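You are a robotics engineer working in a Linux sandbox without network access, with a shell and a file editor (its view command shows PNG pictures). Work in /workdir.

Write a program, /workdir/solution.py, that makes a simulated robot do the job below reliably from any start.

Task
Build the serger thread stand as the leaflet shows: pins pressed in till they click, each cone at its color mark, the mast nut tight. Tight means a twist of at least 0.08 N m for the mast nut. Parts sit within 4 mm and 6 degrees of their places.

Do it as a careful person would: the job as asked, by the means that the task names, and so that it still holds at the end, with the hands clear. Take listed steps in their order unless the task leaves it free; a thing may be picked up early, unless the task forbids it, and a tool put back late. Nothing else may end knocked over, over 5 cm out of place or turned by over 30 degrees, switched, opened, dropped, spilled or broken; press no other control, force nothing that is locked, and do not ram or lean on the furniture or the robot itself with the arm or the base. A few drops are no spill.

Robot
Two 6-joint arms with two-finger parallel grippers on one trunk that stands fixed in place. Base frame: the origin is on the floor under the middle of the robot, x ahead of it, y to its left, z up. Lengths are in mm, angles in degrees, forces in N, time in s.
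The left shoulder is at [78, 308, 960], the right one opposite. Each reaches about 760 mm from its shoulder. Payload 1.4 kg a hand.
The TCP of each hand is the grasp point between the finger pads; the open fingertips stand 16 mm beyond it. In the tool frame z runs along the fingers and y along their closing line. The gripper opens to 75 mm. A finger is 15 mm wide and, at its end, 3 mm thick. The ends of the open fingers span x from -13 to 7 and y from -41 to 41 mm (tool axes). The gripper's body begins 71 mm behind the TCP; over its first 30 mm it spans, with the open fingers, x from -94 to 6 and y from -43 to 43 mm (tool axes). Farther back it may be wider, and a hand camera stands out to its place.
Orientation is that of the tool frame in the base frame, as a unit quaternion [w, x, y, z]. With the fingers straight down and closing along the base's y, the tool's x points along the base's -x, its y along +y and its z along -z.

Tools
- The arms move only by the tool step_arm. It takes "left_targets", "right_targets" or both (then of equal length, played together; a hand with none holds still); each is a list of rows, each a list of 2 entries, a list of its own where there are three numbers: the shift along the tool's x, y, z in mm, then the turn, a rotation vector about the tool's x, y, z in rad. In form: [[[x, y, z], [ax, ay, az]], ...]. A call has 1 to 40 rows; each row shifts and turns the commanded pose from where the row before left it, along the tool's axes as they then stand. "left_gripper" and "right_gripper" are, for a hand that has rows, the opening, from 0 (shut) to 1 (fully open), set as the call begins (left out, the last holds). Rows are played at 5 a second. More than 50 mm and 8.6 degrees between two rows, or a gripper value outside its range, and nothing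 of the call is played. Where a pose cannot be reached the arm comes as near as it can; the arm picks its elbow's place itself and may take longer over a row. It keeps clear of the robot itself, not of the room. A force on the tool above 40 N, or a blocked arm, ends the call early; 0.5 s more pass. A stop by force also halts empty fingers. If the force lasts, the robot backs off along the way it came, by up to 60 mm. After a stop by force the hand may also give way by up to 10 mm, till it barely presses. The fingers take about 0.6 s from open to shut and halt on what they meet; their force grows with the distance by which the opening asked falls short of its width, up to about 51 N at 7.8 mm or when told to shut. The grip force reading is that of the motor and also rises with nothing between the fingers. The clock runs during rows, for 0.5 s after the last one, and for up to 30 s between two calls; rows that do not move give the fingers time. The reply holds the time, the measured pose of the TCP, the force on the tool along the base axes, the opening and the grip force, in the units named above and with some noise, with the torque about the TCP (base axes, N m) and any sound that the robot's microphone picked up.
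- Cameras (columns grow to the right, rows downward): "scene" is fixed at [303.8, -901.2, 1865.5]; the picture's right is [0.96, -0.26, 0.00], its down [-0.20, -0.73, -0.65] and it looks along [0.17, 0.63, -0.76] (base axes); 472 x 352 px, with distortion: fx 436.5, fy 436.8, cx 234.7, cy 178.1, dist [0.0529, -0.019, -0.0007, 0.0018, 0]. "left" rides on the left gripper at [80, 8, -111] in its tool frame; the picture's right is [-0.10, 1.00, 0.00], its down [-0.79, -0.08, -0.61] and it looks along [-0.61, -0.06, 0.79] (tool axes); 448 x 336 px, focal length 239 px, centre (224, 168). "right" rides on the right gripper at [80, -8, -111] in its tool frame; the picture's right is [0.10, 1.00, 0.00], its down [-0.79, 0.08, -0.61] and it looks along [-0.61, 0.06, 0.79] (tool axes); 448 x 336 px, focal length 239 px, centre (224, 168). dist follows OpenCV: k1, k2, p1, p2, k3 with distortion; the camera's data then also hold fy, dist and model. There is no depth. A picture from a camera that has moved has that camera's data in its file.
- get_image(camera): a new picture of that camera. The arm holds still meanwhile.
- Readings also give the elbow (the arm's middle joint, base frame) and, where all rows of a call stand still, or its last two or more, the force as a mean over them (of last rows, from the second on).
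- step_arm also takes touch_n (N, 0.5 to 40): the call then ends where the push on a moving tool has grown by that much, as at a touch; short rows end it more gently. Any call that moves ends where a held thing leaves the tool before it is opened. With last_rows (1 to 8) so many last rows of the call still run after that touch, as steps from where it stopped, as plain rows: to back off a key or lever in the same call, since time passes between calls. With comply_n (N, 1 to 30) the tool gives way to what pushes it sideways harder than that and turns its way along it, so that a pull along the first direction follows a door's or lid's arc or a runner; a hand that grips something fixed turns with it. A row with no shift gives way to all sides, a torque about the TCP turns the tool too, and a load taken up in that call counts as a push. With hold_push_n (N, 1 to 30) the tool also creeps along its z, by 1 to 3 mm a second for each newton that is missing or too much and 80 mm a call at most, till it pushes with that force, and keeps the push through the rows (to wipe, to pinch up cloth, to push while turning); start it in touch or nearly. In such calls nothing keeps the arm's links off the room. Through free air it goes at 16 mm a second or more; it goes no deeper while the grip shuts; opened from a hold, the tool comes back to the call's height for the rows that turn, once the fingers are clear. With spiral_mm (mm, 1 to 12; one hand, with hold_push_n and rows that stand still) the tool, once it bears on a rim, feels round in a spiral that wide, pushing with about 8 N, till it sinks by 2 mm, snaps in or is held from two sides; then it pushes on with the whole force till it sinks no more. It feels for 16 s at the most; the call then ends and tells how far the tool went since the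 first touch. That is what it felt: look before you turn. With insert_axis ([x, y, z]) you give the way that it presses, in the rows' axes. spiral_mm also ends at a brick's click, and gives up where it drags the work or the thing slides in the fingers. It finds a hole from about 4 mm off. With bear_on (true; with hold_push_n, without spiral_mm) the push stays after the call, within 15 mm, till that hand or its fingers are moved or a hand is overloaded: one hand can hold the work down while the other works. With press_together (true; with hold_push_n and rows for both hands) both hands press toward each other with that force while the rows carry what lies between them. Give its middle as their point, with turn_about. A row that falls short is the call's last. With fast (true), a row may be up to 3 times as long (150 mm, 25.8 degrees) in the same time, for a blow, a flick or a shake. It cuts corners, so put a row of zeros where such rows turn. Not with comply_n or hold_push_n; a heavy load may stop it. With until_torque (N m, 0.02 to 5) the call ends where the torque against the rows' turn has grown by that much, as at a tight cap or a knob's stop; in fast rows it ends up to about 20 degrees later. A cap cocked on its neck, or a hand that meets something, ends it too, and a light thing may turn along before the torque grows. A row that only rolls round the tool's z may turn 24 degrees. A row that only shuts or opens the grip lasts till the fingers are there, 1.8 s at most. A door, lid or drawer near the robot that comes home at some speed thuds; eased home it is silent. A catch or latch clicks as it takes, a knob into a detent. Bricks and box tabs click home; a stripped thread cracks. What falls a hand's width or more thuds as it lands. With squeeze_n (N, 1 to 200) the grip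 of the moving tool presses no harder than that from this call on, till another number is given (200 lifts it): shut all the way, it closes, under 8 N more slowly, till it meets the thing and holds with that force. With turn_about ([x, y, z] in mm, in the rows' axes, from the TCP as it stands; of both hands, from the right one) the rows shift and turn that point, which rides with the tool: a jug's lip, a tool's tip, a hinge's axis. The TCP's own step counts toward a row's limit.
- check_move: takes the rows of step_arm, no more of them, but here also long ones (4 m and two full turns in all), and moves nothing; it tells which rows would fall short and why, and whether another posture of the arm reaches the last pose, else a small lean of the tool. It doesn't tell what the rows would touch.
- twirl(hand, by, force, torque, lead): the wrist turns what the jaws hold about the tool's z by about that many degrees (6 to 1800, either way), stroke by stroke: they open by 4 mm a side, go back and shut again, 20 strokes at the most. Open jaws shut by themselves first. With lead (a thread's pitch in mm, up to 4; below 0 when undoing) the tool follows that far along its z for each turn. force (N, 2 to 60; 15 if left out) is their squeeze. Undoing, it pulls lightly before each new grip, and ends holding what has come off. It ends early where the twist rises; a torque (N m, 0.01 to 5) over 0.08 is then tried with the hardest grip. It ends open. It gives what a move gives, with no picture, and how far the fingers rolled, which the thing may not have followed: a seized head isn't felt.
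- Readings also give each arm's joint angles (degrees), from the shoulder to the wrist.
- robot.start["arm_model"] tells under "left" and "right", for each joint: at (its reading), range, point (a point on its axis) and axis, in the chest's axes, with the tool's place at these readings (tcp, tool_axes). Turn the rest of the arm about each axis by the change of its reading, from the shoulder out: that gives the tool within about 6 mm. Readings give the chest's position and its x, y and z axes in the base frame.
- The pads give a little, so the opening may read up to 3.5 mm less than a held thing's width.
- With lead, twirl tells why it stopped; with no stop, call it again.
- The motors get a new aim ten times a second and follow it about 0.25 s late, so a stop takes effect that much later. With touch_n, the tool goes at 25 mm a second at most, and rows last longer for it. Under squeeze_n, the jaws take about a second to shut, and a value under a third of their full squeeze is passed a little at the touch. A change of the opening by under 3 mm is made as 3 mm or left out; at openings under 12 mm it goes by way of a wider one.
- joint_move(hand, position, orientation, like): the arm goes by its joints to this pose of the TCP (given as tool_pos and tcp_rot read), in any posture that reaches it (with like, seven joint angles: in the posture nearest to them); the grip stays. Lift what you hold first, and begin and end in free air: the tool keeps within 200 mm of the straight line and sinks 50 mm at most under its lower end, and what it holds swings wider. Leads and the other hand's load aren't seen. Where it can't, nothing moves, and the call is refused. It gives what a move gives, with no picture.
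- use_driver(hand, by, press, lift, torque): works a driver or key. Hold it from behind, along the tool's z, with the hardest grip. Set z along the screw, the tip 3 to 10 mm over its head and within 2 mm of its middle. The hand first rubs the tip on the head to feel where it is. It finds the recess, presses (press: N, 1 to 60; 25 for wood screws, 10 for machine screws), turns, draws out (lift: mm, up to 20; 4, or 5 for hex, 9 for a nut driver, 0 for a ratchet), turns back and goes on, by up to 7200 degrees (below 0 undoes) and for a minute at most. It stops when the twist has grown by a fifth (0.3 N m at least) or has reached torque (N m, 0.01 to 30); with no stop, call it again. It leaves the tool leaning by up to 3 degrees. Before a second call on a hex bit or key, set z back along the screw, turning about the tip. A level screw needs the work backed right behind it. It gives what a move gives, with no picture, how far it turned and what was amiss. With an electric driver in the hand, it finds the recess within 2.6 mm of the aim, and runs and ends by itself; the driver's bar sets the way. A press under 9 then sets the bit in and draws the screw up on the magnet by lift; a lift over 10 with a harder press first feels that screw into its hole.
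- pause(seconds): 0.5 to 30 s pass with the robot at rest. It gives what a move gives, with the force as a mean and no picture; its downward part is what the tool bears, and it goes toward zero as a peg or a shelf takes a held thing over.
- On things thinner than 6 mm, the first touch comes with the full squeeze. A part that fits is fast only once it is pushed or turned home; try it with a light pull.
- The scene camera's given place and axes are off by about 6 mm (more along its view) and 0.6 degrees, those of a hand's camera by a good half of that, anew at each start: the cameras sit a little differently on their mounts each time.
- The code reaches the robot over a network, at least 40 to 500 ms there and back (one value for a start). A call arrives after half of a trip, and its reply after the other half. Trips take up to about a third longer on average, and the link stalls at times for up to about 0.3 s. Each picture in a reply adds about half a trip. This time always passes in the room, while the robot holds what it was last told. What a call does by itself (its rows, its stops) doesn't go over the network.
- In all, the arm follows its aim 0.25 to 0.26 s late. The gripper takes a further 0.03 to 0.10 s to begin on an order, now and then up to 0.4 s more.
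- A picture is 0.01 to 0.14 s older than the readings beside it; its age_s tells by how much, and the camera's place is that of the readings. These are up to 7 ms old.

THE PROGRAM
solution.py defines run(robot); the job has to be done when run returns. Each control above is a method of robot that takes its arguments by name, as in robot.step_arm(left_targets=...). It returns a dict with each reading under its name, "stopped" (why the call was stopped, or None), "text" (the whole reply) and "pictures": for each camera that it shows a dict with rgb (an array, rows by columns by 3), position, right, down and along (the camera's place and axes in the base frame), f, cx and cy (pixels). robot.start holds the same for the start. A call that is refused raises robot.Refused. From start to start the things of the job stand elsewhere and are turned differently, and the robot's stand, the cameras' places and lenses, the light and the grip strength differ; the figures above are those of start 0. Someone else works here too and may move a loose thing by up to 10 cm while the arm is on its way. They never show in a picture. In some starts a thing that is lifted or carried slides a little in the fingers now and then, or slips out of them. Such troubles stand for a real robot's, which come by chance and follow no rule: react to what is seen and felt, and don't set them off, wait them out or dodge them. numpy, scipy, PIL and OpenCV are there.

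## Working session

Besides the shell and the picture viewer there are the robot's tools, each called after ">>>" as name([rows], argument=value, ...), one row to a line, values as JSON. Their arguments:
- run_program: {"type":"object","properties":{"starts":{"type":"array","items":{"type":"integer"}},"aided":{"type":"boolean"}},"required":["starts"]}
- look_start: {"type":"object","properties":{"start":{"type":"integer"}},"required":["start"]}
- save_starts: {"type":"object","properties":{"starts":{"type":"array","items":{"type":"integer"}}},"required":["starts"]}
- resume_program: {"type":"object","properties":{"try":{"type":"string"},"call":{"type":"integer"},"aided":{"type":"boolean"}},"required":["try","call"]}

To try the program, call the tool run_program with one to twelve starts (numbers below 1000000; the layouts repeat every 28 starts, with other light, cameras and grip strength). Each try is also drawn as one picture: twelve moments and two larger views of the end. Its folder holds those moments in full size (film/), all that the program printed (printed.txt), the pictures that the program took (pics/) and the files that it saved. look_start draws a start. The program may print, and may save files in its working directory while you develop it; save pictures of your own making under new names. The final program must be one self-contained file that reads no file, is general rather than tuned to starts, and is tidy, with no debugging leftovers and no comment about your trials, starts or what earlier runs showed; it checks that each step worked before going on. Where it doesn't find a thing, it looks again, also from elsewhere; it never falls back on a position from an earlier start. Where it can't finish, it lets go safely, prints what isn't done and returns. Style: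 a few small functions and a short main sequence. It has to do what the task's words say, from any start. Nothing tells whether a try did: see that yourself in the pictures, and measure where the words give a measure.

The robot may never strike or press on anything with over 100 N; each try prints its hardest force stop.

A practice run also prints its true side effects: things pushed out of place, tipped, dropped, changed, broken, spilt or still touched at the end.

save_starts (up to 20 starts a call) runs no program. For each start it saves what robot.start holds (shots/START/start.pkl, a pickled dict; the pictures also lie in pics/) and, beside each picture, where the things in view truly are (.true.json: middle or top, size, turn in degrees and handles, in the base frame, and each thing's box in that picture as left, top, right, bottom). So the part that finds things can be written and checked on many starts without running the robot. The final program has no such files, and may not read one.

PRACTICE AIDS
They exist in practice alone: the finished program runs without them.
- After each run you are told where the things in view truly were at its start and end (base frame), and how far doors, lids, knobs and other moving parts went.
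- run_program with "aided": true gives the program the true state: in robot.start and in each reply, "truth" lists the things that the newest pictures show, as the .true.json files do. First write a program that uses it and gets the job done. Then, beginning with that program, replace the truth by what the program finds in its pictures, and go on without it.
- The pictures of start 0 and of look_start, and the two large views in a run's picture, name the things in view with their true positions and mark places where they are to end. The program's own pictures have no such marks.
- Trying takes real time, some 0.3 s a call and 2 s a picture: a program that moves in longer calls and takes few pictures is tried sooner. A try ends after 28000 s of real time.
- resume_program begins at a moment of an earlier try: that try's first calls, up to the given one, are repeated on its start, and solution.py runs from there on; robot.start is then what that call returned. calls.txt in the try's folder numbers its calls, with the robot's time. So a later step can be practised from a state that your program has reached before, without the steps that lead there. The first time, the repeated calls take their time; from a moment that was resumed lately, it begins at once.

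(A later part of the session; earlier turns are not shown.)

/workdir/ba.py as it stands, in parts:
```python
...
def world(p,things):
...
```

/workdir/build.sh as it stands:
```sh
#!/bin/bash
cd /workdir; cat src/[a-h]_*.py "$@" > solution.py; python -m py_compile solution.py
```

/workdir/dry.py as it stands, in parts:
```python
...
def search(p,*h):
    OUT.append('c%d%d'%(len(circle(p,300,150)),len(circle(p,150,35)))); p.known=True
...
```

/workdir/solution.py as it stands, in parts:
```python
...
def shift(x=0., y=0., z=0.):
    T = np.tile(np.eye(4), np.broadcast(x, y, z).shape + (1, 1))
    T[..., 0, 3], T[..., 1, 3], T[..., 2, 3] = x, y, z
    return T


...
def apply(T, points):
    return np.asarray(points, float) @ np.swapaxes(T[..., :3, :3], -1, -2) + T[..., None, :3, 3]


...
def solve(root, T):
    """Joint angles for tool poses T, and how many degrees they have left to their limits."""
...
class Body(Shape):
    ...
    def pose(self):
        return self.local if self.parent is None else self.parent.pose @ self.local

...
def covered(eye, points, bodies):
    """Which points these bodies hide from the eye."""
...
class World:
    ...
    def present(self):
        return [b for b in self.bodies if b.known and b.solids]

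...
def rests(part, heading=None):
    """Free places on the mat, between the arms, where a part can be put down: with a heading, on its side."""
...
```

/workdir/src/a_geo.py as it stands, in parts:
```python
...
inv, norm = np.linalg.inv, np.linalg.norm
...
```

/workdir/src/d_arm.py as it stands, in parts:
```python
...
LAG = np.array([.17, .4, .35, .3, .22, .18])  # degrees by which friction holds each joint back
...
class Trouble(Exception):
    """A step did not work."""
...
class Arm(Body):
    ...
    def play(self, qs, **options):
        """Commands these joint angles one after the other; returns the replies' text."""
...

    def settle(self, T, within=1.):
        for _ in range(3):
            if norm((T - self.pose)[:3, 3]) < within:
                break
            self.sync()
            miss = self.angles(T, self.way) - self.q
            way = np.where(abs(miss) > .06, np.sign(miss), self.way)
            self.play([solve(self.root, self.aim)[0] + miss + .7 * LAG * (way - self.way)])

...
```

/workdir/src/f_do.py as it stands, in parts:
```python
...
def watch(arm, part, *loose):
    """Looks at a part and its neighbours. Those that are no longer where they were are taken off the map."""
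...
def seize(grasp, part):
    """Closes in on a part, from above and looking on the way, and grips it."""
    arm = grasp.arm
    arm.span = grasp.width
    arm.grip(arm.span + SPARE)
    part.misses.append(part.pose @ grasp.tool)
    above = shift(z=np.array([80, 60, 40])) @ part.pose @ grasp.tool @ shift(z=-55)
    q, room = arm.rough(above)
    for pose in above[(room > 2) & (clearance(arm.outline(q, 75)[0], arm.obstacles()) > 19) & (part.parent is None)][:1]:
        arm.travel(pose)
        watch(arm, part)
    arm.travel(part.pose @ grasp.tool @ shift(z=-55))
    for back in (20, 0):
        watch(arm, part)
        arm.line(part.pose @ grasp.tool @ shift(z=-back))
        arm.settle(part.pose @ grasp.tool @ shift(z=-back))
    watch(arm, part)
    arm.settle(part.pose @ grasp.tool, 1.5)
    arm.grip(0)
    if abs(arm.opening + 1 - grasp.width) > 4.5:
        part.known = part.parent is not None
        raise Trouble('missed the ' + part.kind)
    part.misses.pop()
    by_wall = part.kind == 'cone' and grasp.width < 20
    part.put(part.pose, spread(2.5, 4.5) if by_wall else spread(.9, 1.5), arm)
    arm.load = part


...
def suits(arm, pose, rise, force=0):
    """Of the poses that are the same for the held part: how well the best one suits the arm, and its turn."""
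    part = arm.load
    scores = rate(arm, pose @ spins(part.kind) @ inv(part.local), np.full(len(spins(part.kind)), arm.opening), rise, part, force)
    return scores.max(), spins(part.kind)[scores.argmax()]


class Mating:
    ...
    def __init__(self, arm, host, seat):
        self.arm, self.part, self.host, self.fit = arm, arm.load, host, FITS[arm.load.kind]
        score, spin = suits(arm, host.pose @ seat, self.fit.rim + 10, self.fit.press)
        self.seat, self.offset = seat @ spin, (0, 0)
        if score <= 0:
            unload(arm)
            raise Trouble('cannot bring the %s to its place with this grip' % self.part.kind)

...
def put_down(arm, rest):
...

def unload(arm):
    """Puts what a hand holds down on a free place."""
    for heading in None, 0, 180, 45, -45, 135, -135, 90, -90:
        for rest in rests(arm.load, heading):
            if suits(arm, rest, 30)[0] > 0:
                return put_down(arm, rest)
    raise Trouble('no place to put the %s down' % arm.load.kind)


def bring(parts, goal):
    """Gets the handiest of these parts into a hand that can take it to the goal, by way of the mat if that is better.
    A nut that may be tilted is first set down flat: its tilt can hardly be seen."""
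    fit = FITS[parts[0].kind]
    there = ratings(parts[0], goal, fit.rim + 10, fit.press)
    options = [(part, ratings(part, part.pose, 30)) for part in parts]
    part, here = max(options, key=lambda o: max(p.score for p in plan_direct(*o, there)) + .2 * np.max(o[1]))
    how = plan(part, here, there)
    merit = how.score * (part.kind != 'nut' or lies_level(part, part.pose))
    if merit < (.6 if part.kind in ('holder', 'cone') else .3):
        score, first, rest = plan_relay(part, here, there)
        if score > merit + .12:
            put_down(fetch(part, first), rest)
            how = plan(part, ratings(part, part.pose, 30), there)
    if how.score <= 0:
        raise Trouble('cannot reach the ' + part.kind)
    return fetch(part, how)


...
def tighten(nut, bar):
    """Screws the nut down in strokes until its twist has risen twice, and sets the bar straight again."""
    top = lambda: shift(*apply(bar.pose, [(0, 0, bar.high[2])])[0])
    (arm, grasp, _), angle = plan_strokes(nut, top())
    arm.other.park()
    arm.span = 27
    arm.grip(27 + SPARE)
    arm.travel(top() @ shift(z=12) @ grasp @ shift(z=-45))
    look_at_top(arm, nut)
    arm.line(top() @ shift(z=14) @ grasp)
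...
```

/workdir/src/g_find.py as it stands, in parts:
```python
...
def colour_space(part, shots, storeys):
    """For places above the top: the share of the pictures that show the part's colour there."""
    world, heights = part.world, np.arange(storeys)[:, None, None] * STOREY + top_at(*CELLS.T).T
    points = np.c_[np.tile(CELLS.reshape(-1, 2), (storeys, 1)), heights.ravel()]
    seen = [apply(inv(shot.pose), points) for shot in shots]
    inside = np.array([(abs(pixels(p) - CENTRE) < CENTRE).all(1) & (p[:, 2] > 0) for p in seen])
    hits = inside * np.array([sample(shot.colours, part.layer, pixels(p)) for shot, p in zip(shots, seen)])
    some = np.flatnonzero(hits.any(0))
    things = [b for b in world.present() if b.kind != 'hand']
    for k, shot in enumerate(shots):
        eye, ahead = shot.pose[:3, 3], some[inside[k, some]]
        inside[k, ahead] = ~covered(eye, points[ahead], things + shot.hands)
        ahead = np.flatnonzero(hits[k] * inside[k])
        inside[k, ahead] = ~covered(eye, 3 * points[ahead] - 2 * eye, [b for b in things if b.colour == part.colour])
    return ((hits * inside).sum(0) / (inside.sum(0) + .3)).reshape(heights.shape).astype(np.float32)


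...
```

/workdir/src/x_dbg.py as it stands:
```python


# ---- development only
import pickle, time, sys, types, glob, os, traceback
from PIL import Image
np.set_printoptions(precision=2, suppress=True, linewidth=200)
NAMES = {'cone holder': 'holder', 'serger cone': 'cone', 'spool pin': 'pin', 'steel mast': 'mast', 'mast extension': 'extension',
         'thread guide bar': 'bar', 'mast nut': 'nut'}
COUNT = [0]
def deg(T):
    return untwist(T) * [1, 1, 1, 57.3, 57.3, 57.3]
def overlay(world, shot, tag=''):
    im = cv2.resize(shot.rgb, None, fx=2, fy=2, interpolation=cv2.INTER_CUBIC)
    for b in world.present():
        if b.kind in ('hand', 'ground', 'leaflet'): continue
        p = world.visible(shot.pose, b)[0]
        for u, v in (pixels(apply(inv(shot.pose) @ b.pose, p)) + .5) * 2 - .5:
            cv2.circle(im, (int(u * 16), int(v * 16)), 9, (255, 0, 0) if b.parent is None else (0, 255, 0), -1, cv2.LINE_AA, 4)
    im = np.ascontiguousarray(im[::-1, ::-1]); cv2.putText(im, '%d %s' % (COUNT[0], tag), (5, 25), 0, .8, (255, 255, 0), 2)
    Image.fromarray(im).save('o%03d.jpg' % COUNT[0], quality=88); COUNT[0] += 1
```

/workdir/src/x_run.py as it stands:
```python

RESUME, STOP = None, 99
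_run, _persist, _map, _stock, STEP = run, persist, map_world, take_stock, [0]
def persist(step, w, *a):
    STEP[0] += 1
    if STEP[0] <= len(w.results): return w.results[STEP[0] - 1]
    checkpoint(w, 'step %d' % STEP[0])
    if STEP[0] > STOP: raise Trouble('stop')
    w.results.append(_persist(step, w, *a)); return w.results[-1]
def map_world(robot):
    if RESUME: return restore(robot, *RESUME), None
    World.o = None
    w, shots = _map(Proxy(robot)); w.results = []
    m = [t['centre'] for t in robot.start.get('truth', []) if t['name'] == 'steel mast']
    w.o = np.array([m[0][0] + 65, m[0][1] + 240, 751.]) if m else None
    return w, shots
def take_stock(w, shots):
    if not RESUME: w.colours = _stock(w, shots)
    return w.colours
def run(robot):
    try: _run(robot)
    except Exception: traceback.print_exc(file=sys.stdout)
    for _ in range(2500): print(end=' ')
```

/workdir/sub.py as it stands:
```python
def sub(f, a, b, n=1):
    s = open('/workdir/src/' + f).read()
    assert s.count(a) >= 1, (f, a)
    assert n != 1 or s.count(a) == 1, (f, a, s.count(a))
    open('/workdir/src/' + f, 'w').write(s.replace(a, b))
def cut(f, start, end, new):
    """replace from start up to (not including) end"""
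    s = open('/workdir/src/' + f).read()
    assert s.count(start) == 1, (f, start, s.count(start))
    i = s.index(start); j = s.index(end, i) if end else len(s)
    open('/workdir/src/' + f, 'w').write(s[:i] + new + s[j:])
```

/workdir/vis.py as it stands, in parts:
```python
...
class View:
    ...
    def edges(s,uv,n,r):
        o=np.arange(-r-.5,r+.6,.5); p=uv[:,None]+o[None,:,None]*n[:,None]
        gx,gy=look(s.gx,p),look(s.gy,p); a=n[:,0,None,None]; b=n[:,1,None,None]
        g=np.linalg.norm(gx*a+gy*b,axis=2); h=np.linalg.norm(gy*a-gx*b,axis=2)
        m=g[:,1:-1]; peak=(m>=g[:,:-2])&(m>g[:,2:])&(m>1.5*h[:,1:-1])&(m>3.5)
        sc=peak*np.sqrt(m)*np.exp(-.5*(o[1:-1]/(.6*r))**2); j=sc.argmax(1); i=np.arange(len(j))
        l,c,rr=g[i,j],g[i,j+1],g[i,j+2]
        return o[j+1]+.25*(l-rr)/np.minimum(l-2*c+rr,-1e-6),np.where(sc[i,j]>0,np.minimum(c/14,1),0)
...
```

```bash
cd /workdir && cp -r src old/src7 && cat > t43.py <<'EOF'
from sub import *
sub('src/d_arm.py', """    def settle(self, T, within=1.):
        for _ in range(3):""", """    def settle(self, T, within):
        for _ in range(6):""")
sub('src/d_arm.py', """            way = np.where(abs(miss) > .06, np.sign(miss), self.way)
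            self.play([solve(self.root, self.aim)[0] + miss + .7 * LAG * (way - self.way)])""",
"""            way = np.where(abs(miss) > .1, np.sign(miss), self.way)
            self.play([solve(self.root, self.aim)[0] + .7 * miss + .2 * LAG * (way - self.way)] * 2)""")
sub('src/f_do.py', """        arm.settle(part.pose @ grasp.tool @ shift(z=-back))
    watch(arm, part)
    arm.settle(part.pose @ grasp.tool, 1.5)""", """        arm.settle(part.pose @ grasp.tool @ shift(z=-back), 1.7)
    watch(arm, part)
    arm.settle(part.pose @ grasp.tool, 1.3)""")
cut('src/f_do.py', "def unload(arm):", "def bring(", '''def unload(arm, anyhow=False):
    """Puts what a hand holds down on a free place: so that it rests there or, if anyhow, at last just as it is held."""
    part = arm.load
    poses = [rest for heading in (None, 0, 180, 45, -45, 135, -135, 90, -90) for rest in rests(part, heading)]
    lowest = apply(part.pose, part.edges[:, :3])[:, 2].min()
    for rest in poses + [shift(*(pose - part.pose)[:2, 3], -lowest) @ part.pose for pose in poses if anyhow]:
        if suits(arm, rest, 30)[0] > 0:
            return put_down(arm, rest)
    raise Trouble('no place to put the %s down' % part.kind)


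''')
sub('src/h_main.py', "unload(arm)", "unload(arm, anyhow=True)")
sub('src/g_find.py', """    things = [b for b in world.present() if b.kind != 'hand']
    for k, shot in enumerate(shots):
        eye, ahead = shot.pose[:3, 3], some[inside[k, some]]
        inside[k, ahead] = ~covered(eye, points[ahead], things + shot.hands)""", """    bodies = [b for b in world.present() if b.kind != 'hand']
    for k, shot in enumerate(shots):
        eye, ahead = shot.pose[:3, 3], some[inside[k, some]]
        inside[k, ahead] = ~covered(eye, points[ahead], bodies + shot.hands)""")
sub('src/g_find.py', "[b for b in things if b.colour", "[b for b in bodies if b.colour")
sub('src/f_do.py', "until its twist has risen twice, and", "until its twist has risen in three of them in a row, and")
EOF
cat sub.py; python t43.py && sed -n '/^def unload/,/^def bring/p' src/f_do.py && ./build.sh src/x_dbg.py src/x_log.py src/x_run.py && grep -n "^RESUME\|^STOP" solution.py
```

```text
def sub(f, a, b, n=1):
    s = open('/workdir/src/' + f).read()
    assert s.count(a) >= 1, (f, a)
    assert n != 1 or s.count(a) == 1, (f, a, s.count(a))
    open('/workdir/src/' + f, 'w').write(s.replace(a, b))
def cut(f, start, end, new):
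    """replace from start up to (not including) end"""
    s = open('/workdir/src/' + f).read()
    assert s.count(start) == 1, (f, start, s.count(start))
    i = s.index(start); j = s.index(end, i) if end else len(s)
    open('/workdir/src/' + f, 'w').write(s[:i] + new + s[j:])Traceback (most recent call last):
  File "/workdir/t43.py", line 2, in <module>
    sub('src/d_arm.py', """    def settle(self, T, within=1.):
    ~~~^^^^^^^^^^^^^^^^^^^^^^^^^^^^^^^^^^^^^^^^^^^^^^^^^^^^^^^
            for _ in range(3):""", """    def settle(self, T, within):
            ^^^^^^^^^^^^^^^^^^^^^^^^^^^^^^^^^^^^^^^^^^^^^^^^^^^^^^^^^^
            for _ in range(6):""")
            ^^^^^^^^^^^^^^^^^^^^^^
  File "/workdir/sub.py", line 2, in sub
    s = open('/workdir/src/' + f).read()
        ~~~~^^^^^^^^^^^^^^^^^^^^^
FileNotFoundError: [Errno 2] No such file or directory: '/workdir/src/src/d_arm.py'
```

```bash
cd /workdir && sed -i "s#'src/#'#" t43.py && python t43.py && sed -n '/^def unload/,/^def bring/p' src/f_do.py && ./build.sh src/x_dbg.py src/x_log.py src/x_run.py && grep -n "^RESUME\|^STOP" solution.py; df -h /workdir | tail -1; du -sh runs
```

```text
def unload(arm, anyhow=False):
    """Puts what a hand holds down on a free place: so that it rests there or, if anyhow, at last just as it is held."""
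    part = arm.load
    poses = [rest for heading in (None, 0, 180, 45, -45, 135, -135, 90, -90) for rest in rests(part, heading)]
    lowest = apply(part.pose, part.edges[:, :3])[:, 2].min()
    for rest in poses + [shift(*(pose - part.pose)[:2, 3], -lowest) @ part.pose for pose in poses if anyhow]:
        if suits(arm, rest, 30)[0] > 0:
            return put_down(arm, rest)
    raise Trouble('no place to put the %s down' % part.kind)


def bring(parts, goal):
1730:RESUME, STOP = None, 99
/dev/vda        252G  4.6G   77G   6% /
3.0G	runs
```

>>> run_program(starts=[127,132,314,323,313,332,330,311], aided=true)

```text
start 127: the program ran to its end; ended at 2065 s after 1018 calls; force stops 0; side effects: none; picture: runs/037_start127/film.png
truly, at the start (base frame, mm): cone holder middle [530.0, -175.0, 768.0], turned -90.0 degrees; serger cone middle [787.0, 413.0, 763.0], turned 78.0 degrees; cone holder middle [523.0, -299.0, 768.0], turned -86.0 degrees; serger cone middle [501.0, 426.0, 803.0], turned -73.0 degrees; cone holder middle [604.0, -166.0, 768.0], turned 90.0 degrees; serger cone middle [615.0, 333.0, 803.0], turned -90.0 degrees; cone holder middle [681.0, -262.0, 768.0], turned 128.0 degrees; serger cone middle [525.0, 333.0, 803.0], turned -90.0 degrees; steel mast middle [450.0, -160.0, 806.0], turned -90.0 degrees; mast extension middle [450.0, -220.0, 807.0], turned -90.0 degrees; thread guide bar middle [413.0, 126.0, 757.0], turned -62.0 degrees; spool pin middle [445.0, 445.0, 799.0], turned -90.0 degrees; spool pin middle [445.0, 399.0, 799.0], turned -90.0 degrees; spool pin middle [445.0, 353.0, 799.0], turned -90.0 degrees; spool pin middle [445.0, 307.0, 799.0], turned -90.0 degrees; mast nut middle [386.0, -308.0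, 759.0], turned 5.0 degrees
truly, at the end (base frame, mm): cone holder middle [560.0, 218.0, 790.0], turned -69.0 degrees; serger cone middle [560.0, 218.0, 829.0], turned -23.0 degrees; cone holder middle [560.0, 24.0, 790.0], turned -69.0 degrees; serger cone middle [559.0, 136.0, 829.0], turned -110.0 degrees; cone holder middle [560.0, -58.0, 790.0], turned 52.0 degrees; serger cone middle [561.0, 23.0, 829.0], turned -108.0 degrees; cone holder middle [560.0, 136.0, 790.0], turned 172.0 degrees; serger cone middle [560.0, -59.0, 829.0], turned -106.0 degrees; steel mast middle [560.0, 80.0, 828.0], turned 1.0 degrees; mast extension middle [560.0, 80.0, 919.0], turned -87.0 degrees; thread guide bar middle [560.0, 80.0, 959.0], turned 89.0 degrees; mast nut middle [560.0, 80.0, 973.0], turned -113.0 degrees

start 132: the program ran to its end; ended at 2022 s after 1081 calls; force stops 0; side effects: none; picture: runs/037_start132/film.png
truly, at the start (base frame, mm): cone holder middle [530.0, -275.0, 768.0], turned -90.0 degrees; serger cone middle [656.0, 291.0, 803.0], turned 21.0 degrees; cone holder middle [375.0, -318.0, 768.0], turned -164.0 degrees; serger cone middle [525.0, 325.0, 803.0], turned -90.0 degrees; cone holder middle [620.0, -275.0, 768.0], turned -90.0 degrees; serger cone middle [659.0, 208.0, 803.0], turned 156.0 degrees; cone holder middle [655.0, -171.0, 768.0], turned 91.0 degrees; serger cone middle [564.0, 251.0, 803.0], turned 94.0 degrees; steel mast middle [450.0, -260.0, 806.0], turned -90.0 degrees; mast extension middle [450.0, -320.0, 807.0], turned -90.0 degrees; thread guide bar middle [445.0, -20.0, 757.0], turned -89.0 degrees; spool pin middle [445.0, 345.0, 799.0], turned -90.0 degrees; spool pin middle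 [445.0, 299.0, 799.0], turned -90.0 degrees; spool pin middle [445.0, 253.0, 799.0], turned -90.0 degrees; spool pin middle [445.0, 207.0, 799.0], turned -90.0 degrees; mast nut middle [422.0, -449.0, 754.0], turned -5.0 degrees
truly, at the end (base frame, mm): serger cone middle [559.0, 119.0, 829.0], turned 13.0 degrees; cone holder middle [559.0, -76.0, 790.0], turned -138.0 degrees; serger cone middle [559.0, 37.0, 829.0], turned -126.0 degrees; cone holder middle [559.0, 36.0, 790.0], turned -102.0 degrees; serger cone middle [559.0, -75.0, 829.0], turned 114.0 degrees; cone holder middle [560.0, -159.0, 790.0], turned 84.0 degrees; serger cone middle [561.0, -160.0, 829.0], turned 84.0 degrees; steel mast middle [560.0, -20.0, 828.0], turned -92.0 degrees; mast extension middle [560.0, -20.0, 919.0], turned -94.0 degrees; thread guide bar middle [560.0, -20.0, 959.0], turned -92.0 degrees; mast nut middle [560.0, -20.0, 973.0], turned -35.0 degrees

start 314: the program ran to its end; ended at 2229 s after 1075 calls; force stops 0; side effects: none; picture: runs/037_start314/film.png
truly, at the start (base frame, mm): cone holder middle [532.0, -153.0, 768.0], turned 175.0 degrees; serger cone middle [793.0, 357.0, 763.0], turned -106.0 degrees; cone holder middle [470.0, -298.0, 768.0], turned 121.0 degrees; serger cone middle [547.0, 441.0, 803.0], turned -127.0 degrees; cone holder middle [642.0, -162.0, 768.0], turned -58.0 degrees; serger cone middle [605.0, 311.0, 803.0], turned 120.0 degrees; cone holder middle [651.0, -257.0, 768.0], turned 12.0 degrees; serger cone middle [506.0, 337.0, 803.0], turned 127.0 degrees; steel mast middle [450.0, -160.0, 806.0], turned -90.0 degrees; mast extension middle [450.0, -220.0, 807.0], turned -90.0 degrees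; thread guide bar middle [461.0, 60.0, 757.0], turned 91.0 degrees; spool pin middle [445.0, 445.0, 799.0], turned -90.0 degrees; spool pin middle [445.0, 399.0, 799.0], turned -90.0 degrees; spool pin middle [445.0, 353.0, 799.0], turned -90.0 degrees; spool pin middle [445.0, 307.0, 799.0], turned -90.0 degrees; mast nut middle [374.0, -249.0, 759.0], turned -99.0 degrees
truly, at the end (base frame, mm): serger cone middle [559.0, 219.0, 829.0], turned -165.0 degrees; cone holder middle [559.0, 24.0, 790.0], turned 150.0 degrees; serger cone middle [560.0, 137.0, 829.0], turned -160.0 degrees; cone holder middle [560.0, -58.0, 790.0], turned -76.0 degrees; serger cone middle [560.0, 24.0, 829.0], turned 78.0 degrees; cone holder middle [560.0, 136.0, 790.0], turned 9.0 degrees; serger cone middle [559.0, -58.0, 829.0], turned 82.0 degrees; steel mast middle [560.0, 80.0, 828.0], turned -90.0 degrees; mast extension middle [560.0, 80.0, 919.0], turned -87.0 degrees; thread guide bar middle [560.0, 80.0, 959.0], turned 89.0 degrees; mast nut middle [560.0, 80.0, 973.0], turned 177.0 degrees

start 323: the program ran to its end; ended at 1940 s after 1031 calls; force stops 0; side effects: none; picture: runs/037_start323/film.png
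truly, at the start (base frame, mm): cone holder middle [530.0, -175.0, 768.0], turned -90.0 degrees; serger cone middle [787.0, 413.0, 763.0], turned 78.0 degrees; cone holder middle [523.0, -299.0, 768.0], turned -86.0 degrees; serger cone middle [501.0, 426.0, 803.0], turned -73.0 degrees; cone holder middle [604.0, -166.0, 768.0], turned 90.0 degrees; serger cone middle [615.0, 333.0, 803.0], turned -90.0 degrees; cone holder middle [681.0, -262.0, 768.0], turned 128.0 degrees; serger cone middle [525.0, 333.0, 803.0], turned -90.0 degrees; steel mast middle [450.0, -160.0, 806.0], turned -90.0 degrees; mast extension middle [450.0, -220.0, 807.0], turned -90.0 degrees; thread guide bar middle [413.0, 126.0, 757.0], turned -62.0 degrees; spool pin middle [445.0, 445.0, 799.0], turned -90.0 degrees; spool pin middle [445.0, 399.0, 799.0], turned -90.0 degrees; spool pin middle [445.0, 353.0, 799.0], turned -90.0 degrees; spool pin middle [445.0, 307.0, 799.0], turned -90.0 degrees; mast nut middle [386.0, -308.0, 759.0], turned 5.0 degrees
truly, at the end (base frame, mm): cone holder middle [560.0, 218.0, 790.0], turned -76.0 degrees; serger cone middle [561.0, 217.0, 829.0], turned 66.0 degrees; cone holder middle [560.0, 24.0, 790.0], turned -57.0 degrees; serger cone middle [559.0, 136.0, 829.0], turned -103.0 degrees; cone holder middle [560.0, -58.0, 790.0], turned 55.0 degrees; serger cone middle [560.0, 23.0, 829.0], turned -145.0 degrees; serger cone middle [560.0, -59.0, 829.0], turned -109.0 degrees; steel mast middle [560.0, 80.0, 828.0], turned -91.0 degrees; mast extension middle [560.0, 80.0, 919.0], turned -88.0 degrees; thread guide bar middle [560.0, 80.0, 959.0], turned -91.0 degrees; mast nut middle [560.0, 80.0, 973.0], turned -114.0 degrees

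start 313: the program ran to its end; ended at 2047 s after 1067 calls; force stops 0; side effects: none; picture: runs/037_start313/film.png
truly, at the start (base frame, mm): cone holder middle [502.0, -249.0, 768.0], turned -176.0 degrees; serger cone middle [735.0, 322.0, 763.0], turned 79.0 degrees; cone holder middle [336.0, -300.0, 768.0], turned 143.0 degrees; serger cone middle [453.0, 330.0, 803.0], turned 93.0 degrees; cone holder middle [589.0, -259.0, 768.0], turned 29.0 degrees; serger cone middle [553.0, 231.0, 803.0], turned -102.0 degrees; cone holder middle [542.0, -357.0, 768.0], turned 94.0 degrees; serger cone middle [467.0, 253.0, 803.0], turned 17.0 degrees; steel mast middle [400.0, -260.0, 806.0], turned -90.0 degrees; mast extension middle [400.0, -320.0, 807.0], turned -90.0 degrees; thread guide bar middle [395.0, -20.0, 757.0], turned -89.0 degrees; spool pin middle [395.0, 345.0, 799.0], turned -90.0 degrees; spool pin middle [395.0, 299.0, 799.0], turned -90.0 degrees; spool pin middle [395.0, 253.0, 799.0], turned -90.0 degrees; spool pin middle [395.0, 207.0, 799.0], turned -90.0 degrees; mast nut middle [445.0, -457.0, 753.0], turned 6.0 degrees
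truly, at the end (base frame, mm): cone holder middle [510.0, -158.0, 790.0], turned -122.0 degrees; serger cone middle [510.0, 119.0, 829.0], turned 81.0 degrees; cone holder middle [510.0, 118.0, 790.0], turned 131.0 degrees; serger cone middle [510.0, 36.0, 829.0], turned 59.0 degrees; cone holder middle [510.0, -76.0, 790.0], turned 61.0 degrees; serger cone middle [510.0, -76.0, 829.0], turned -155.0 degrees; cone holder middle [510.0, 36.0, 790.0], turned 104.0 degrees; serger cone middle [512.0, -158.0, 829.0], turned -14.0 degrees; steel mast middle [510.0, -20.0, 828.0], turned -89.0 degrees; mast extension middle [510.0, -20.0, 919.0], turned -87.0 degrees; thread guide bar middle [510.0, -20.0, 959.0], turned -91.0 degrees; mast nut middle [510.0, -20.0, 973.0], turned 76.0 degrees

start 332: the program ran to its end; ended at 2014 s after 1026 calls; force stops 0; side effects: none; picture: runs/037_start332/film.png
truly, at the start (base frame, mm): cone holder middle [530.0, -225.0, 768.0], turned -90.0 degrees; serger cone middle [718.0, 368.0, 792.0], turned 63.0 degrees; cone holder middle [489.0, -330.0, 768.0], turned 16.0 degrees; serger cone middle [525.0, 375.0, 803.0], turned -90.0 degrees; cone holder middle [618.0, -198.0, 768.0], turned -78.0 degrees; serger cone middle [596.0, 283.0, 803.0], turned -89.0 degrees; cone holder middle [676.0, -307.0, 768.0], turned 45.0 degrees; serger cone middle [525.0, 283.0, 803.0], turned -90.0 degrees; steel mast middle [450.0, -210.0, 806.0], turned -90.0 degrees; mast extension middle [450.0, -270.0, 807.0], turned -90.0 degrees; thread guide bar middle [407.0, -30.0, 757.0], turned -64.0 degrees; spool pin middle [445.0, 395.0, 799.0], turned -90.0 degrees; spool pin middle [445.0, 349.0, 799.0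], turned -90.0 degrees; spool pin middle [445.0, 303.0, 799.0], turned -90.0 degrees; spool pin middle [445.0, 257.0, 799.0], turned -90.0 degrees; mast nut middle [422.0, -427.0, 748.0], turned 74.0 degrees
truly, at the end (base frame, mm): serger cone middle [560.0, 167.0, 829.0], turned 41.0 degrees; serger cone middle [559.0, 86.0, 829.0], turned -122.0 degrees; cone holder middle [559.0, -108.0, 790.0], turned -110.0 degrees; serger cone middle [560.0, -27.0, 829.0], turned -121.0 degrees; cone holder middle [560.0, -26.0, 790.0], turned 95.0 degrees; serger cone middle [560.0, -109.0, 829.0], turned -109.0 degrees; steel mast middle [560.0, 30.0, 828.0], turned -89.0 degrees; mast extension middle [560.0, 30.0, 919.0], turned -87.0 degrees; thread guide bar middle [560.0, 30.0, 959.0], turned -91.0 degrees; mast nut middle [560.0, 30.0, 973.0], turned 5.0 degrees

start 330: the program ran to its end; ended at 1931 s after 967 calls; force stops 0; side effects: none; picture: runs/037_start330/film.png
truly, at the start (base frame, mm): cone holder middle [396.0, -131.0, 768.0], turned 1.0 degrees; serger cone middle [549.0, 356.0, 803.0], turned 11.0 degrees; cone holder middle [486.0, -284.0, 768.0], turned 67.0 degrees; serger cone middle [475.0, 375.0, 803.0], turned -90.0 degrees; cone holder middle [583.0, -223.0, 768.0], turned 176.0 degrees; serger cone middle [721.0, 262.0, 763.0], turned 96.0 degrees; cone holder middle [596.0, -336.0, 768.0], turned 139.0 degrees; serger cone middle [475.0, 283.0, 803.0], turned -90.0 degrees; steel mast middle [400.0, -210.0, 806.0], turned -90.0 degrees; mast extension middle [400.0, -270.0, 807.0], turned -90.0 degrees; thread guide bar middle [312.0, -16.0, 757.0], turned 80.0 degrees; spool pin middle [395.0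, 395.0, 799.0], turned -90.0 degrees; spool pin middle [395.0, 349.0, 799.0], turned -90.0 degrees; spool pin middle [395.0, 303.0, 799.0], turned -90.0 degrees; spool pin middle [395.0, 257.0, 799.0], turned -90.0 degrees; mast nut middle [390.0, -408.0, 753.0], turned -2.0 degrees
truly, at the end (base frame, mm): serger cone middle [509.0, 167.0, 829.0], turned -8.0 degrees; serger cone middle [510.0, 86.0, 829.0], turned -136.0 degrees; cone holder middle [510.0, -108.0, 790.0], turned -168.0 degrees; serger cone middle [510.0, -25.0, 829.0], turned 92.0 degrees; cone holder middle [510.0, -26.0, 790.0], turned 164.0 degrees; serger cone middle [511.0, -108.0, 829.0], turned -125.0 degrees; steel mast middle [510.0, 30.0, 828.0], turned -90.0 degrees; mast extension middle [510.0, 30.0, 919.0], turned -88.0 degrees; thread guide bar middle [510.0, 30.0, 959.0], turned -92.0 degrees; mast nut middle [510.0, 30.0, 973.0], turned -46.0 degrees

start 311: the program ran to its end; ended at 2221 s after 988 calls; force stops 0; side effects: none; picture: runs/037_start311/film.png
truly, at the start (base frame, mm): cone holder middle [419.0, -206.0, 768.0], turned 126.0 degrees; serger cone middle [675.0, 360.0, 763.0], turned -90.0 degrees; cone holder middle [487.0, -405.0, 764.0], turned -107.0 degrees; serger cone middle [412.0, 361.0, 803.0], turned -155.0 degrees; cone holder middle [512.0, -194.0, 768.0], turned -94.0 degrees; serger cone middle [531.0, 263.0, 803.0], turned 125.0 degrees; cone holder middle [560.0, -309.0, 768.0], turned -113.0 degrees; serger cone middle [441.0, 263.0, 803.0], turned -178.0 degrees; steel mast middle [350.0, -210.0, 806.0], turned -90.0 degrees; mast extension middle [350.0, -270.0, 807.0], turned -90.0 degrees; thread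 guide bar middle [330.0, 13.0, 757.0], turned 88.0 degrees; spool pin middle [345.0, 395.0, 799.0], turned -90.0 degrees; spool pin middle [345.0, 349.0, 799.0], turned -90.0 degrees; spool pin middle [345.0, 303.0, 799.0], turned -90.0 degrees; spool pin middle [345.0, 257.0, 799.0], turned -90.0 degrees; mast nut middle [413.0, -349.0, 759.0], turned 146.0 degrees
truly, at the end (base frame, mm): cone holder middle [460.0, 168.0, 790.0], turned 70.0 degrees; serger cone middle [459.0, 168.0, 829.0], turned -172.0 degrees; cone holder middle [460.0, 87.0, 790.0], turned -37.0 degrees; serger cone middle [460.0, 87.0, 829.0], turned 160.0 degrees; cone holder middle [460.0, -107.0, 790.0], turned -96.0 degrees; serger cone middle [459.0, -25.0, 829.0], turned 80.0 degrees; cone holder middle [460.0, -26.0, 790.0], turned -73.0 degrees; serger cone middle [460.0, -107.0, 829.0], turned 140.0 degrees; steel mast middle [460.0, 30.0, 828.0], turned 0.0 degrees; mast extension middle [460.0, 30.0, 919.0], turned -88.0 degrees; thread guide bar middle [460.0, 30.0, 959.0], turned 88.0 degrees; mast nut middle [460.0, 30.0, 973.0], turned 52.0 degrees
```

```bash
cd /workdir; for d in runs/037*; do echo "== $d"; grep -E "Trouble|built|Gave|NO FIT|Traceback|thud|crack" $d/printed.txt | cut -c1-170; echo "snaps $(grep -c snap $d/printed.txt)"; grep stroke $d/printed.txt | grep -o "twist [-0-9.]*" | cut -d' ' -f2 | tr '\n' ' '; echo; done; ls runs/037_start127 | grep -v "^o\|^ck"; grep -h seized runs/037*/printed.txt | python -c "
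import sys,re,numpy as np
v=np.array([list(map(float,re.search(r'\[(.*)\]',l)[1].split())) for l in sys.stdin]); print(np.percentile(np.linalg.norm(v[:,:3],axis=1),[50,90,95,99,100]))"
```

```text
== runs/037_start127
  NO FIT
Trouble: the left arm was stopped: stopped in row 5 (left hand): the held thing left the tool; the commanded pose is now the measured one
The stand is built.
snaps 4
0.04 -0.08 0.08 0.08 0.09 0.06 0.05 -0.01 0.08 0.07 0.09 0.05 0.05 0.04 0.19 0.01 0.08 0.06 0.01 0.10 0.02 0.01 0.06 -0.03 0.05 0.06 0.06 0.08 0.07 0.05 0.23 0.34 0.34 
== runs/037_start132
Trouble: the bar has moved
  NO FIT
Trouble: cannot make out the scene round the cone
Trouble: the cone has moved
Trouble: the cone has moved
  NO FIT
  NO FIT
The stand is built.
snaps 4
0.06 0.12 -0.02 0.02 0.02 0.05 0.09 -0.01 0.02 0.07 -0.08 0.03 0.03 0.00 0.17 0.04 0.02 0.06 0.04 0.02 0.01 0.07 0.04 -0.07 0.11 0.13 0.11 0.12 0.16 0.08 0.31 0.38 0.29 
== runs/037_start311
The stand is built.
snaps 4
0.04 0.06 0.09 0.04 0.00 0.09 0.04 0.04 -0.03 0.05 0.09 0.07 0.04 0.06 -0.01 0.02 0.01 0.04 0.04 0.02 0.00 0.37 0.23 0.29 0.28 0.28 0.25 0.18 0.20 
== runs/037_start313
  NO FIT
Trouble: the left arm was stopped: stopped in row 6 (left hand): the held thing left the tool; the commanded pose is now the measured one
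Trouble: the left arm was stopped: its hand is empty
The stand is built.
snaps 4
0.03 0.08 0.02 -0.01 -0.01 0.04 -0.05 0.06 0.09 0.01 0.10 0.05 0.02 0.06 0.09 0.05 0.06 0.06 0.03 0.03 0.10 0.06 0.07 0.07 0.08 0.09 0.07 0.13 0.07 0.03 0.30 0.21 0.39 
== runs/037_start314
The stand is built.
snaps 4
0.08 0.04 0.05 0.11 0.02 0.05 0.09 0.03 0.04 0.08 0.02 0.03 0.08 0.02 0.02 0.03 0.05 0.06 0.04 0.04 0.06 0.02 0.07 0.03 0.04 0.04 0.05 -0.04 0.04 0.12 0.29 0.28 0.22 
== runs/037_start323
The stand is built.
snaps 4
0.04 0.05 0.01 0.05 0.06 0.05 0.03 0.06 0.04 0.04 -0.04 0.05 0.03 -0.01 0.18 0.08 0.06 0.08 0.04 0.05 0.03 0.04 0.09 0.01 0.03 0.01 0.04 0.07 0.07 0.13 0.27 0.40 0.37 
== runs/037_start330
The stand is built.
snaps 4
-0.00 0.01 0.06 0.04 0.05 0.01 0.07 0.06 -0.05 0.03 0.05 0.01 0.04 -0.02 0.07 -0.01 0.08 0.05 0.07 0.05 0.08 0.02 -0.04 0.00 0.01 0.39 0.27 0.31 
== runs/037_start332
  NO FIT
The stand is built.
snaps 4
0.10 0.07 0.07 0.04 0.09 0.03 0.04 0.08 0.11 0.09 0.06 0.03 0.07 0.11 0.20 0.09 0.03 0.10 0.01 0.02 0.09 0.01 0.08 0.03 0.07 0.04 0.09 0.08 0.05 0.04 0.08 0.21 0.35 0.49 
calls.txt
film
film.png
pics
printed.txt
solution.py
[1.10878312 1.98136309 2.69593235 3.47151671 5.6082261 ]
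```

View /workdir/runs/037_start314/film.png

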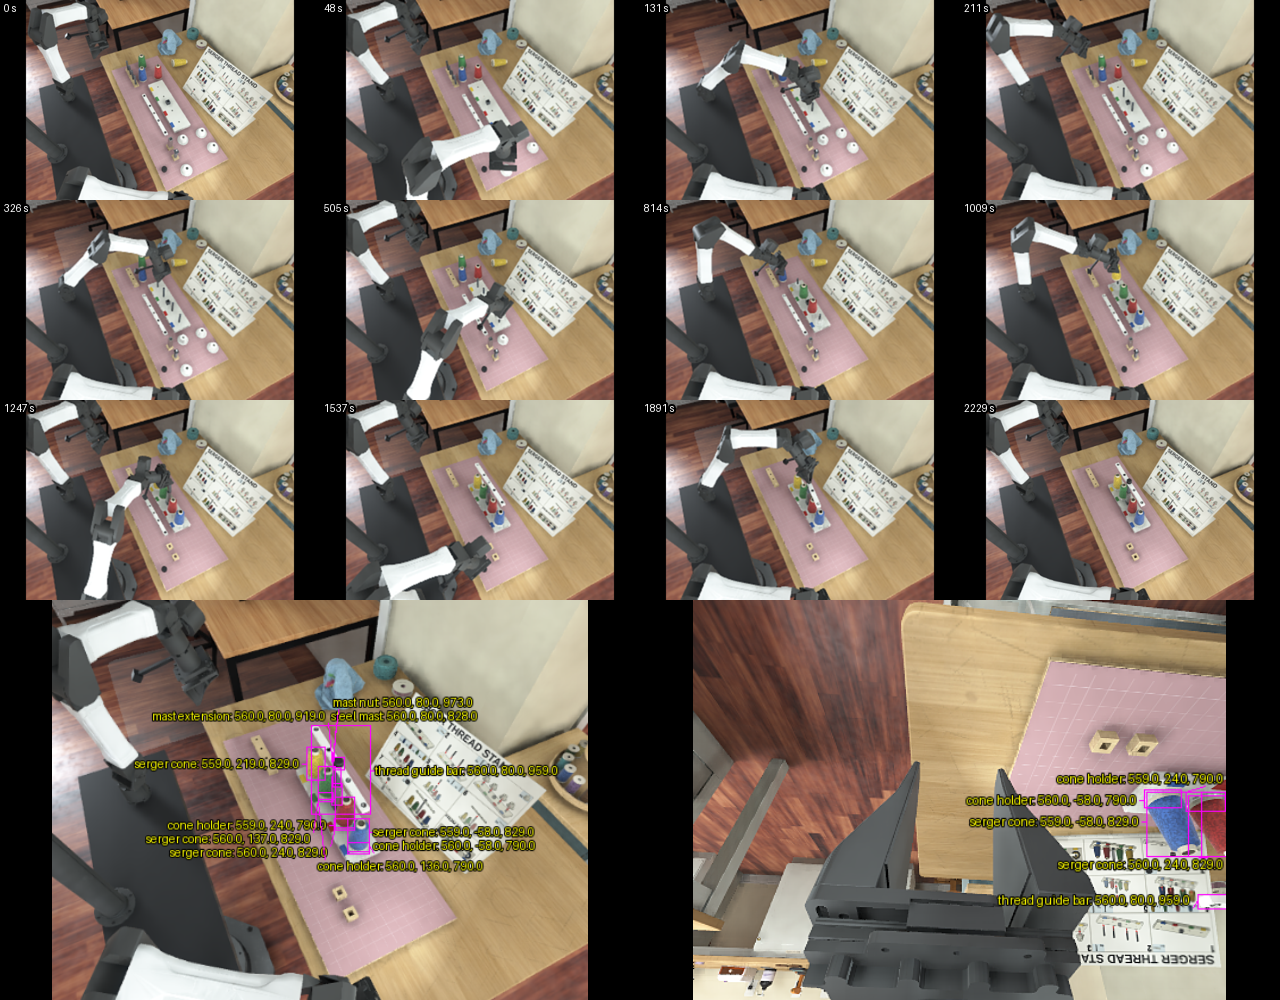

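```bash
cd /workdir && python brief.py 037_start132 | cut -c1-260; python brief.py 037_start313 | cut -c1-260; python brief.py 037_start127 cone | cut -c1-260
```

```text
== runs/037_start132
 pin 0.82 r w11: o14 7@8 10@5 SNAP 15@2
 pin 0.98 l w11: o22 7@11x2 7@6 10@4 15@3 SNAP 20@-1
 pin 0.79 r w11: o30 7@12 7@6 10@4 15@3 SNAP 20@-1
 pin 0.98 l w11: o38 7@8 10@7 SNAP 15@3
 holder 0.96 r w38:
   [o44] colour nut 0.71 e1.8
   [o45] colour nut 0.73 e1.9
   [o46] colour nut 0.74 e1.8 o46 2@65 2@44 2@25 2@1 4@0
 holder 0.89 r w38: o54 2@64 2@39 2@15 2@0 4@1
   [o58] colour bar 0.00 e64.3
   [o58] Trouble: the bar has moved
 holder 0.97 r w38: o66 2@64 2@41 2@17 2@-0 4@1
 holder 0.67 r w38: o74 2@61 2@36 2@14 2@1 4@2
 cone 0.91 l w46:
   [o78] tries 54/169 33/168 97/174 98/173 98/173 159/341
   [o79] NO FIT
   [o79] Trouble: cannot make out the scene round the cone
 cone 0.70 l w46:
   [o79] tries 153/312 152/312 131/159 132/158 131/158 130/158
   [o80] colour cone 0.54 e13.7
   [o80] tries 317/643 319/644 154/434 315/643 313/642 150/402
   [o81] colour cone 0.42 e0.5
   [o81] tries 231/529 230/529 133/304 66/254 130/300 120/319
   [o82] colour cone 0.46 e0.5
   [o82] colour cone 0.31 e13.7
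   [o82] Trouble: the cone has moved
   [o83] tries 284/521 285/520 359/535 359/535 360/536 358/535
 cone 0.54 l w46:
   [o89] colour cone 0.60 e0.5
   [o89] tries 211/421 216/421 251/432 252/433 252/432 255/432
   [o90] colour cone 0.69 e0.5 o90 2@63 2@42 2@22 2@5 5@3x3
   [o94] Trouble: the cone has moved
 cone 0.97 l w46: o102 2@63 2@42 2@28 2@9 5@2
 cone 0.85 l w46: o110
   [o111] tries 26/98 24/98 72/87 72/87 71/88 72/88
   [o112] NO FIT
   [o112] tries 21/140 24/141 90/109 90/109 90/109 90/109
   [o113] NO FIT 2@63 2@46 2@32 2@10 2@3 5@2
   [o113] tries 197/372 201/371 265/388 266/388 263/388 270/390
 cone 0.96 l w46: o118 2@63 2@44 2@29 2@8 5@5 5@2
 mast 0.91 r w19: o126 4@21 4@22 4@10 4@0 10@4 12@2
 extension 0.91 r w19: o134 4@4 10@-0
 bar 0.35 r> w12: o142 o147
   [o148] tries 144/288 143/288 221/288 2@22 2@12 2@11 8@8 8@9 8@5
   [o155] tries 260/479 260/479 337/478
   [o156] tries 43/111 39/111 44/110 46/109 46/110 45/110
 nut 0.72 r w27: o163
   [o164] put down at [-100.    20.     0.1]
 nut 0.71 l w27: o170 2@1 3@1
   [o175] strokes right at [-4. -8. 16.] dir [ 0.4   0.7  -0.59] w 27 75 (6.1 -0.5) 0.04 (6.0 -5.3) 0.08 -0.01 (5.5 -6.1) 0.04 0.01 (5.2 -6.6) 0.02 0.06 (4.8 -7.4) -0.01 0.01 (4.5 -8.1) 0.04 -0.02 (4.0 -8.5) -0.01 0.03 (3.7 -8.9) 0.07 0.06 (3.1 -6.6) 0.03 0.01
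   [o196] The stand is built.
== runs/037_start313
   [o2] tries 41/144 41/144 108/143 108/143 108/143 108/143
   [o3] NO FIT
 pin 0.96 l w11: o14 7@12 7@6 10@4 SNAP 15@0
 pin 0.99 l w11: o22 7@13 7@7 10@6 SNAP 15@2
 pin 0.78 r w11: o30 7@5 SNAP 10@-0
 pin 0.99 l w11: o38 7@7 10@5 15@4 SNAP 20@0
 holder 0.95 r w38: o46 2@66 2@44 2@22 2@2 4@0
 holder 0.94 r w38: o54 2@65 2@43 2@18 2@1 4@1
 holder 0.94 r w38: o62 2@67 2@45 2@23 2@1 4@0
 holder 0.84 r w38: o69 2@61 2@36 2@13 2@1 4@3 4@1
 cone 0.93 l w46:
   [o75] colour cone 1.00 e0.5
   [o76] colour cone 0.51 e0.4 o77 2@58 2@36 2@15 2@0 5@0
 cone 0.98 l w46: o85 2@59 2@34 2@22 2@2 5@0
 cone 0.85 r w46: o93 2@57 2@34 2@12 2@4 5@2
 cone 0.56 l> w46: o101
   [o101] #474 step_arm: stopped in row 6 (left hand): the held thing left the tool; the commanded pose is now the measu
   [o101] Trouble: the left arm was stopped: stopped in row 6 (left hand): the held thing left the tool; the commanded p
   [o101] #476 step_arm: stopped in row 1 (left hand): the held thing left the tool; the commanded pose is now the measu
   [o101] put down at [-146.83   51.85   28.12]
   [o101] Trouble: the left arm was stopped: its hand is empty
 cone 0.56 l> w46: o124 o129 2@59 2@40 2@20 2@2 5@1
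 mast 0.93 r w19: o137 4@20 4@21 4@22 4@7 10@-0
 extension 0.93 r w19: o146 4@1 10@-0
 bar 0.37 l> w20: o154 o159 2@11 2@0 8@1
 nut 0.21 r> w27: o174 o179
   [o180] put down at [-80.   20.    0.1]
 nut 0.73 l w27: o186 2@-0 3@1
   [o191] strokes right at [-2. -7. 18.] dir [ 0.17  0.65 -0.74] w 27 75 (6.5 0.5) 0.03 (6.1 -6.5) 0.06 0.01 (5.6 -7.0) 0.02 -0.02 (5.2 -7.0) 0.03 -0.03 (4.8 -7.3) 0.05 0.08 (4.5 -6.9) 0.03 0.08 (4.2 -7.4) 0.04 0.06 (3.9 -7.4) 0.05 0.06 (3.8 -7.9) 0.03 0.06 (3
   [o208] #1047 step_arm: stopped in row 15 (right hand): the torque grew by the amount asked; the commanded pose is now 0.24 0.35 (0.3 -14.0) (0.3 -8.1) (0.3 -2.0) (0.6 -0.5)
   [o212] The stand is built.
== runs/037_start127
 cone 0.94 l w46: o85
   [o86] tries 91/221 91/221 91/223 91/220 92/221 91/220
   [o87] tries 94/235 94/235 93/238 92/237 93/237 92/237
   [o88] NO FIT 2@61 2@40 2@15 2@1 5@1
 cone 0.98 l w46: o93
   [o94] #413 step_arm: stopped in row 5 (left hand): the held thing left the tool; the commanded pose is now the measu
   [o94] Trouble: the left arm was stopped: stopped in row 5 (left hand): the held thing left the tool; the commanded p
 cone 0.57 l> w46: o102 o107 2@64 2@41 2@19 2@4 5@3 5@6 5@3
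 cone 0.89 l w46: o115 2@57 2@30 2@2 5@1
 cone 0.36 l> w46:
   [o120] tries 131/255 133/255 o122 o127
   [o128] put down at [-130.  -100.     0.1]
 cone 0.98 l w46: o134 2@61 2@37 2@15 2@-0 5@1
```

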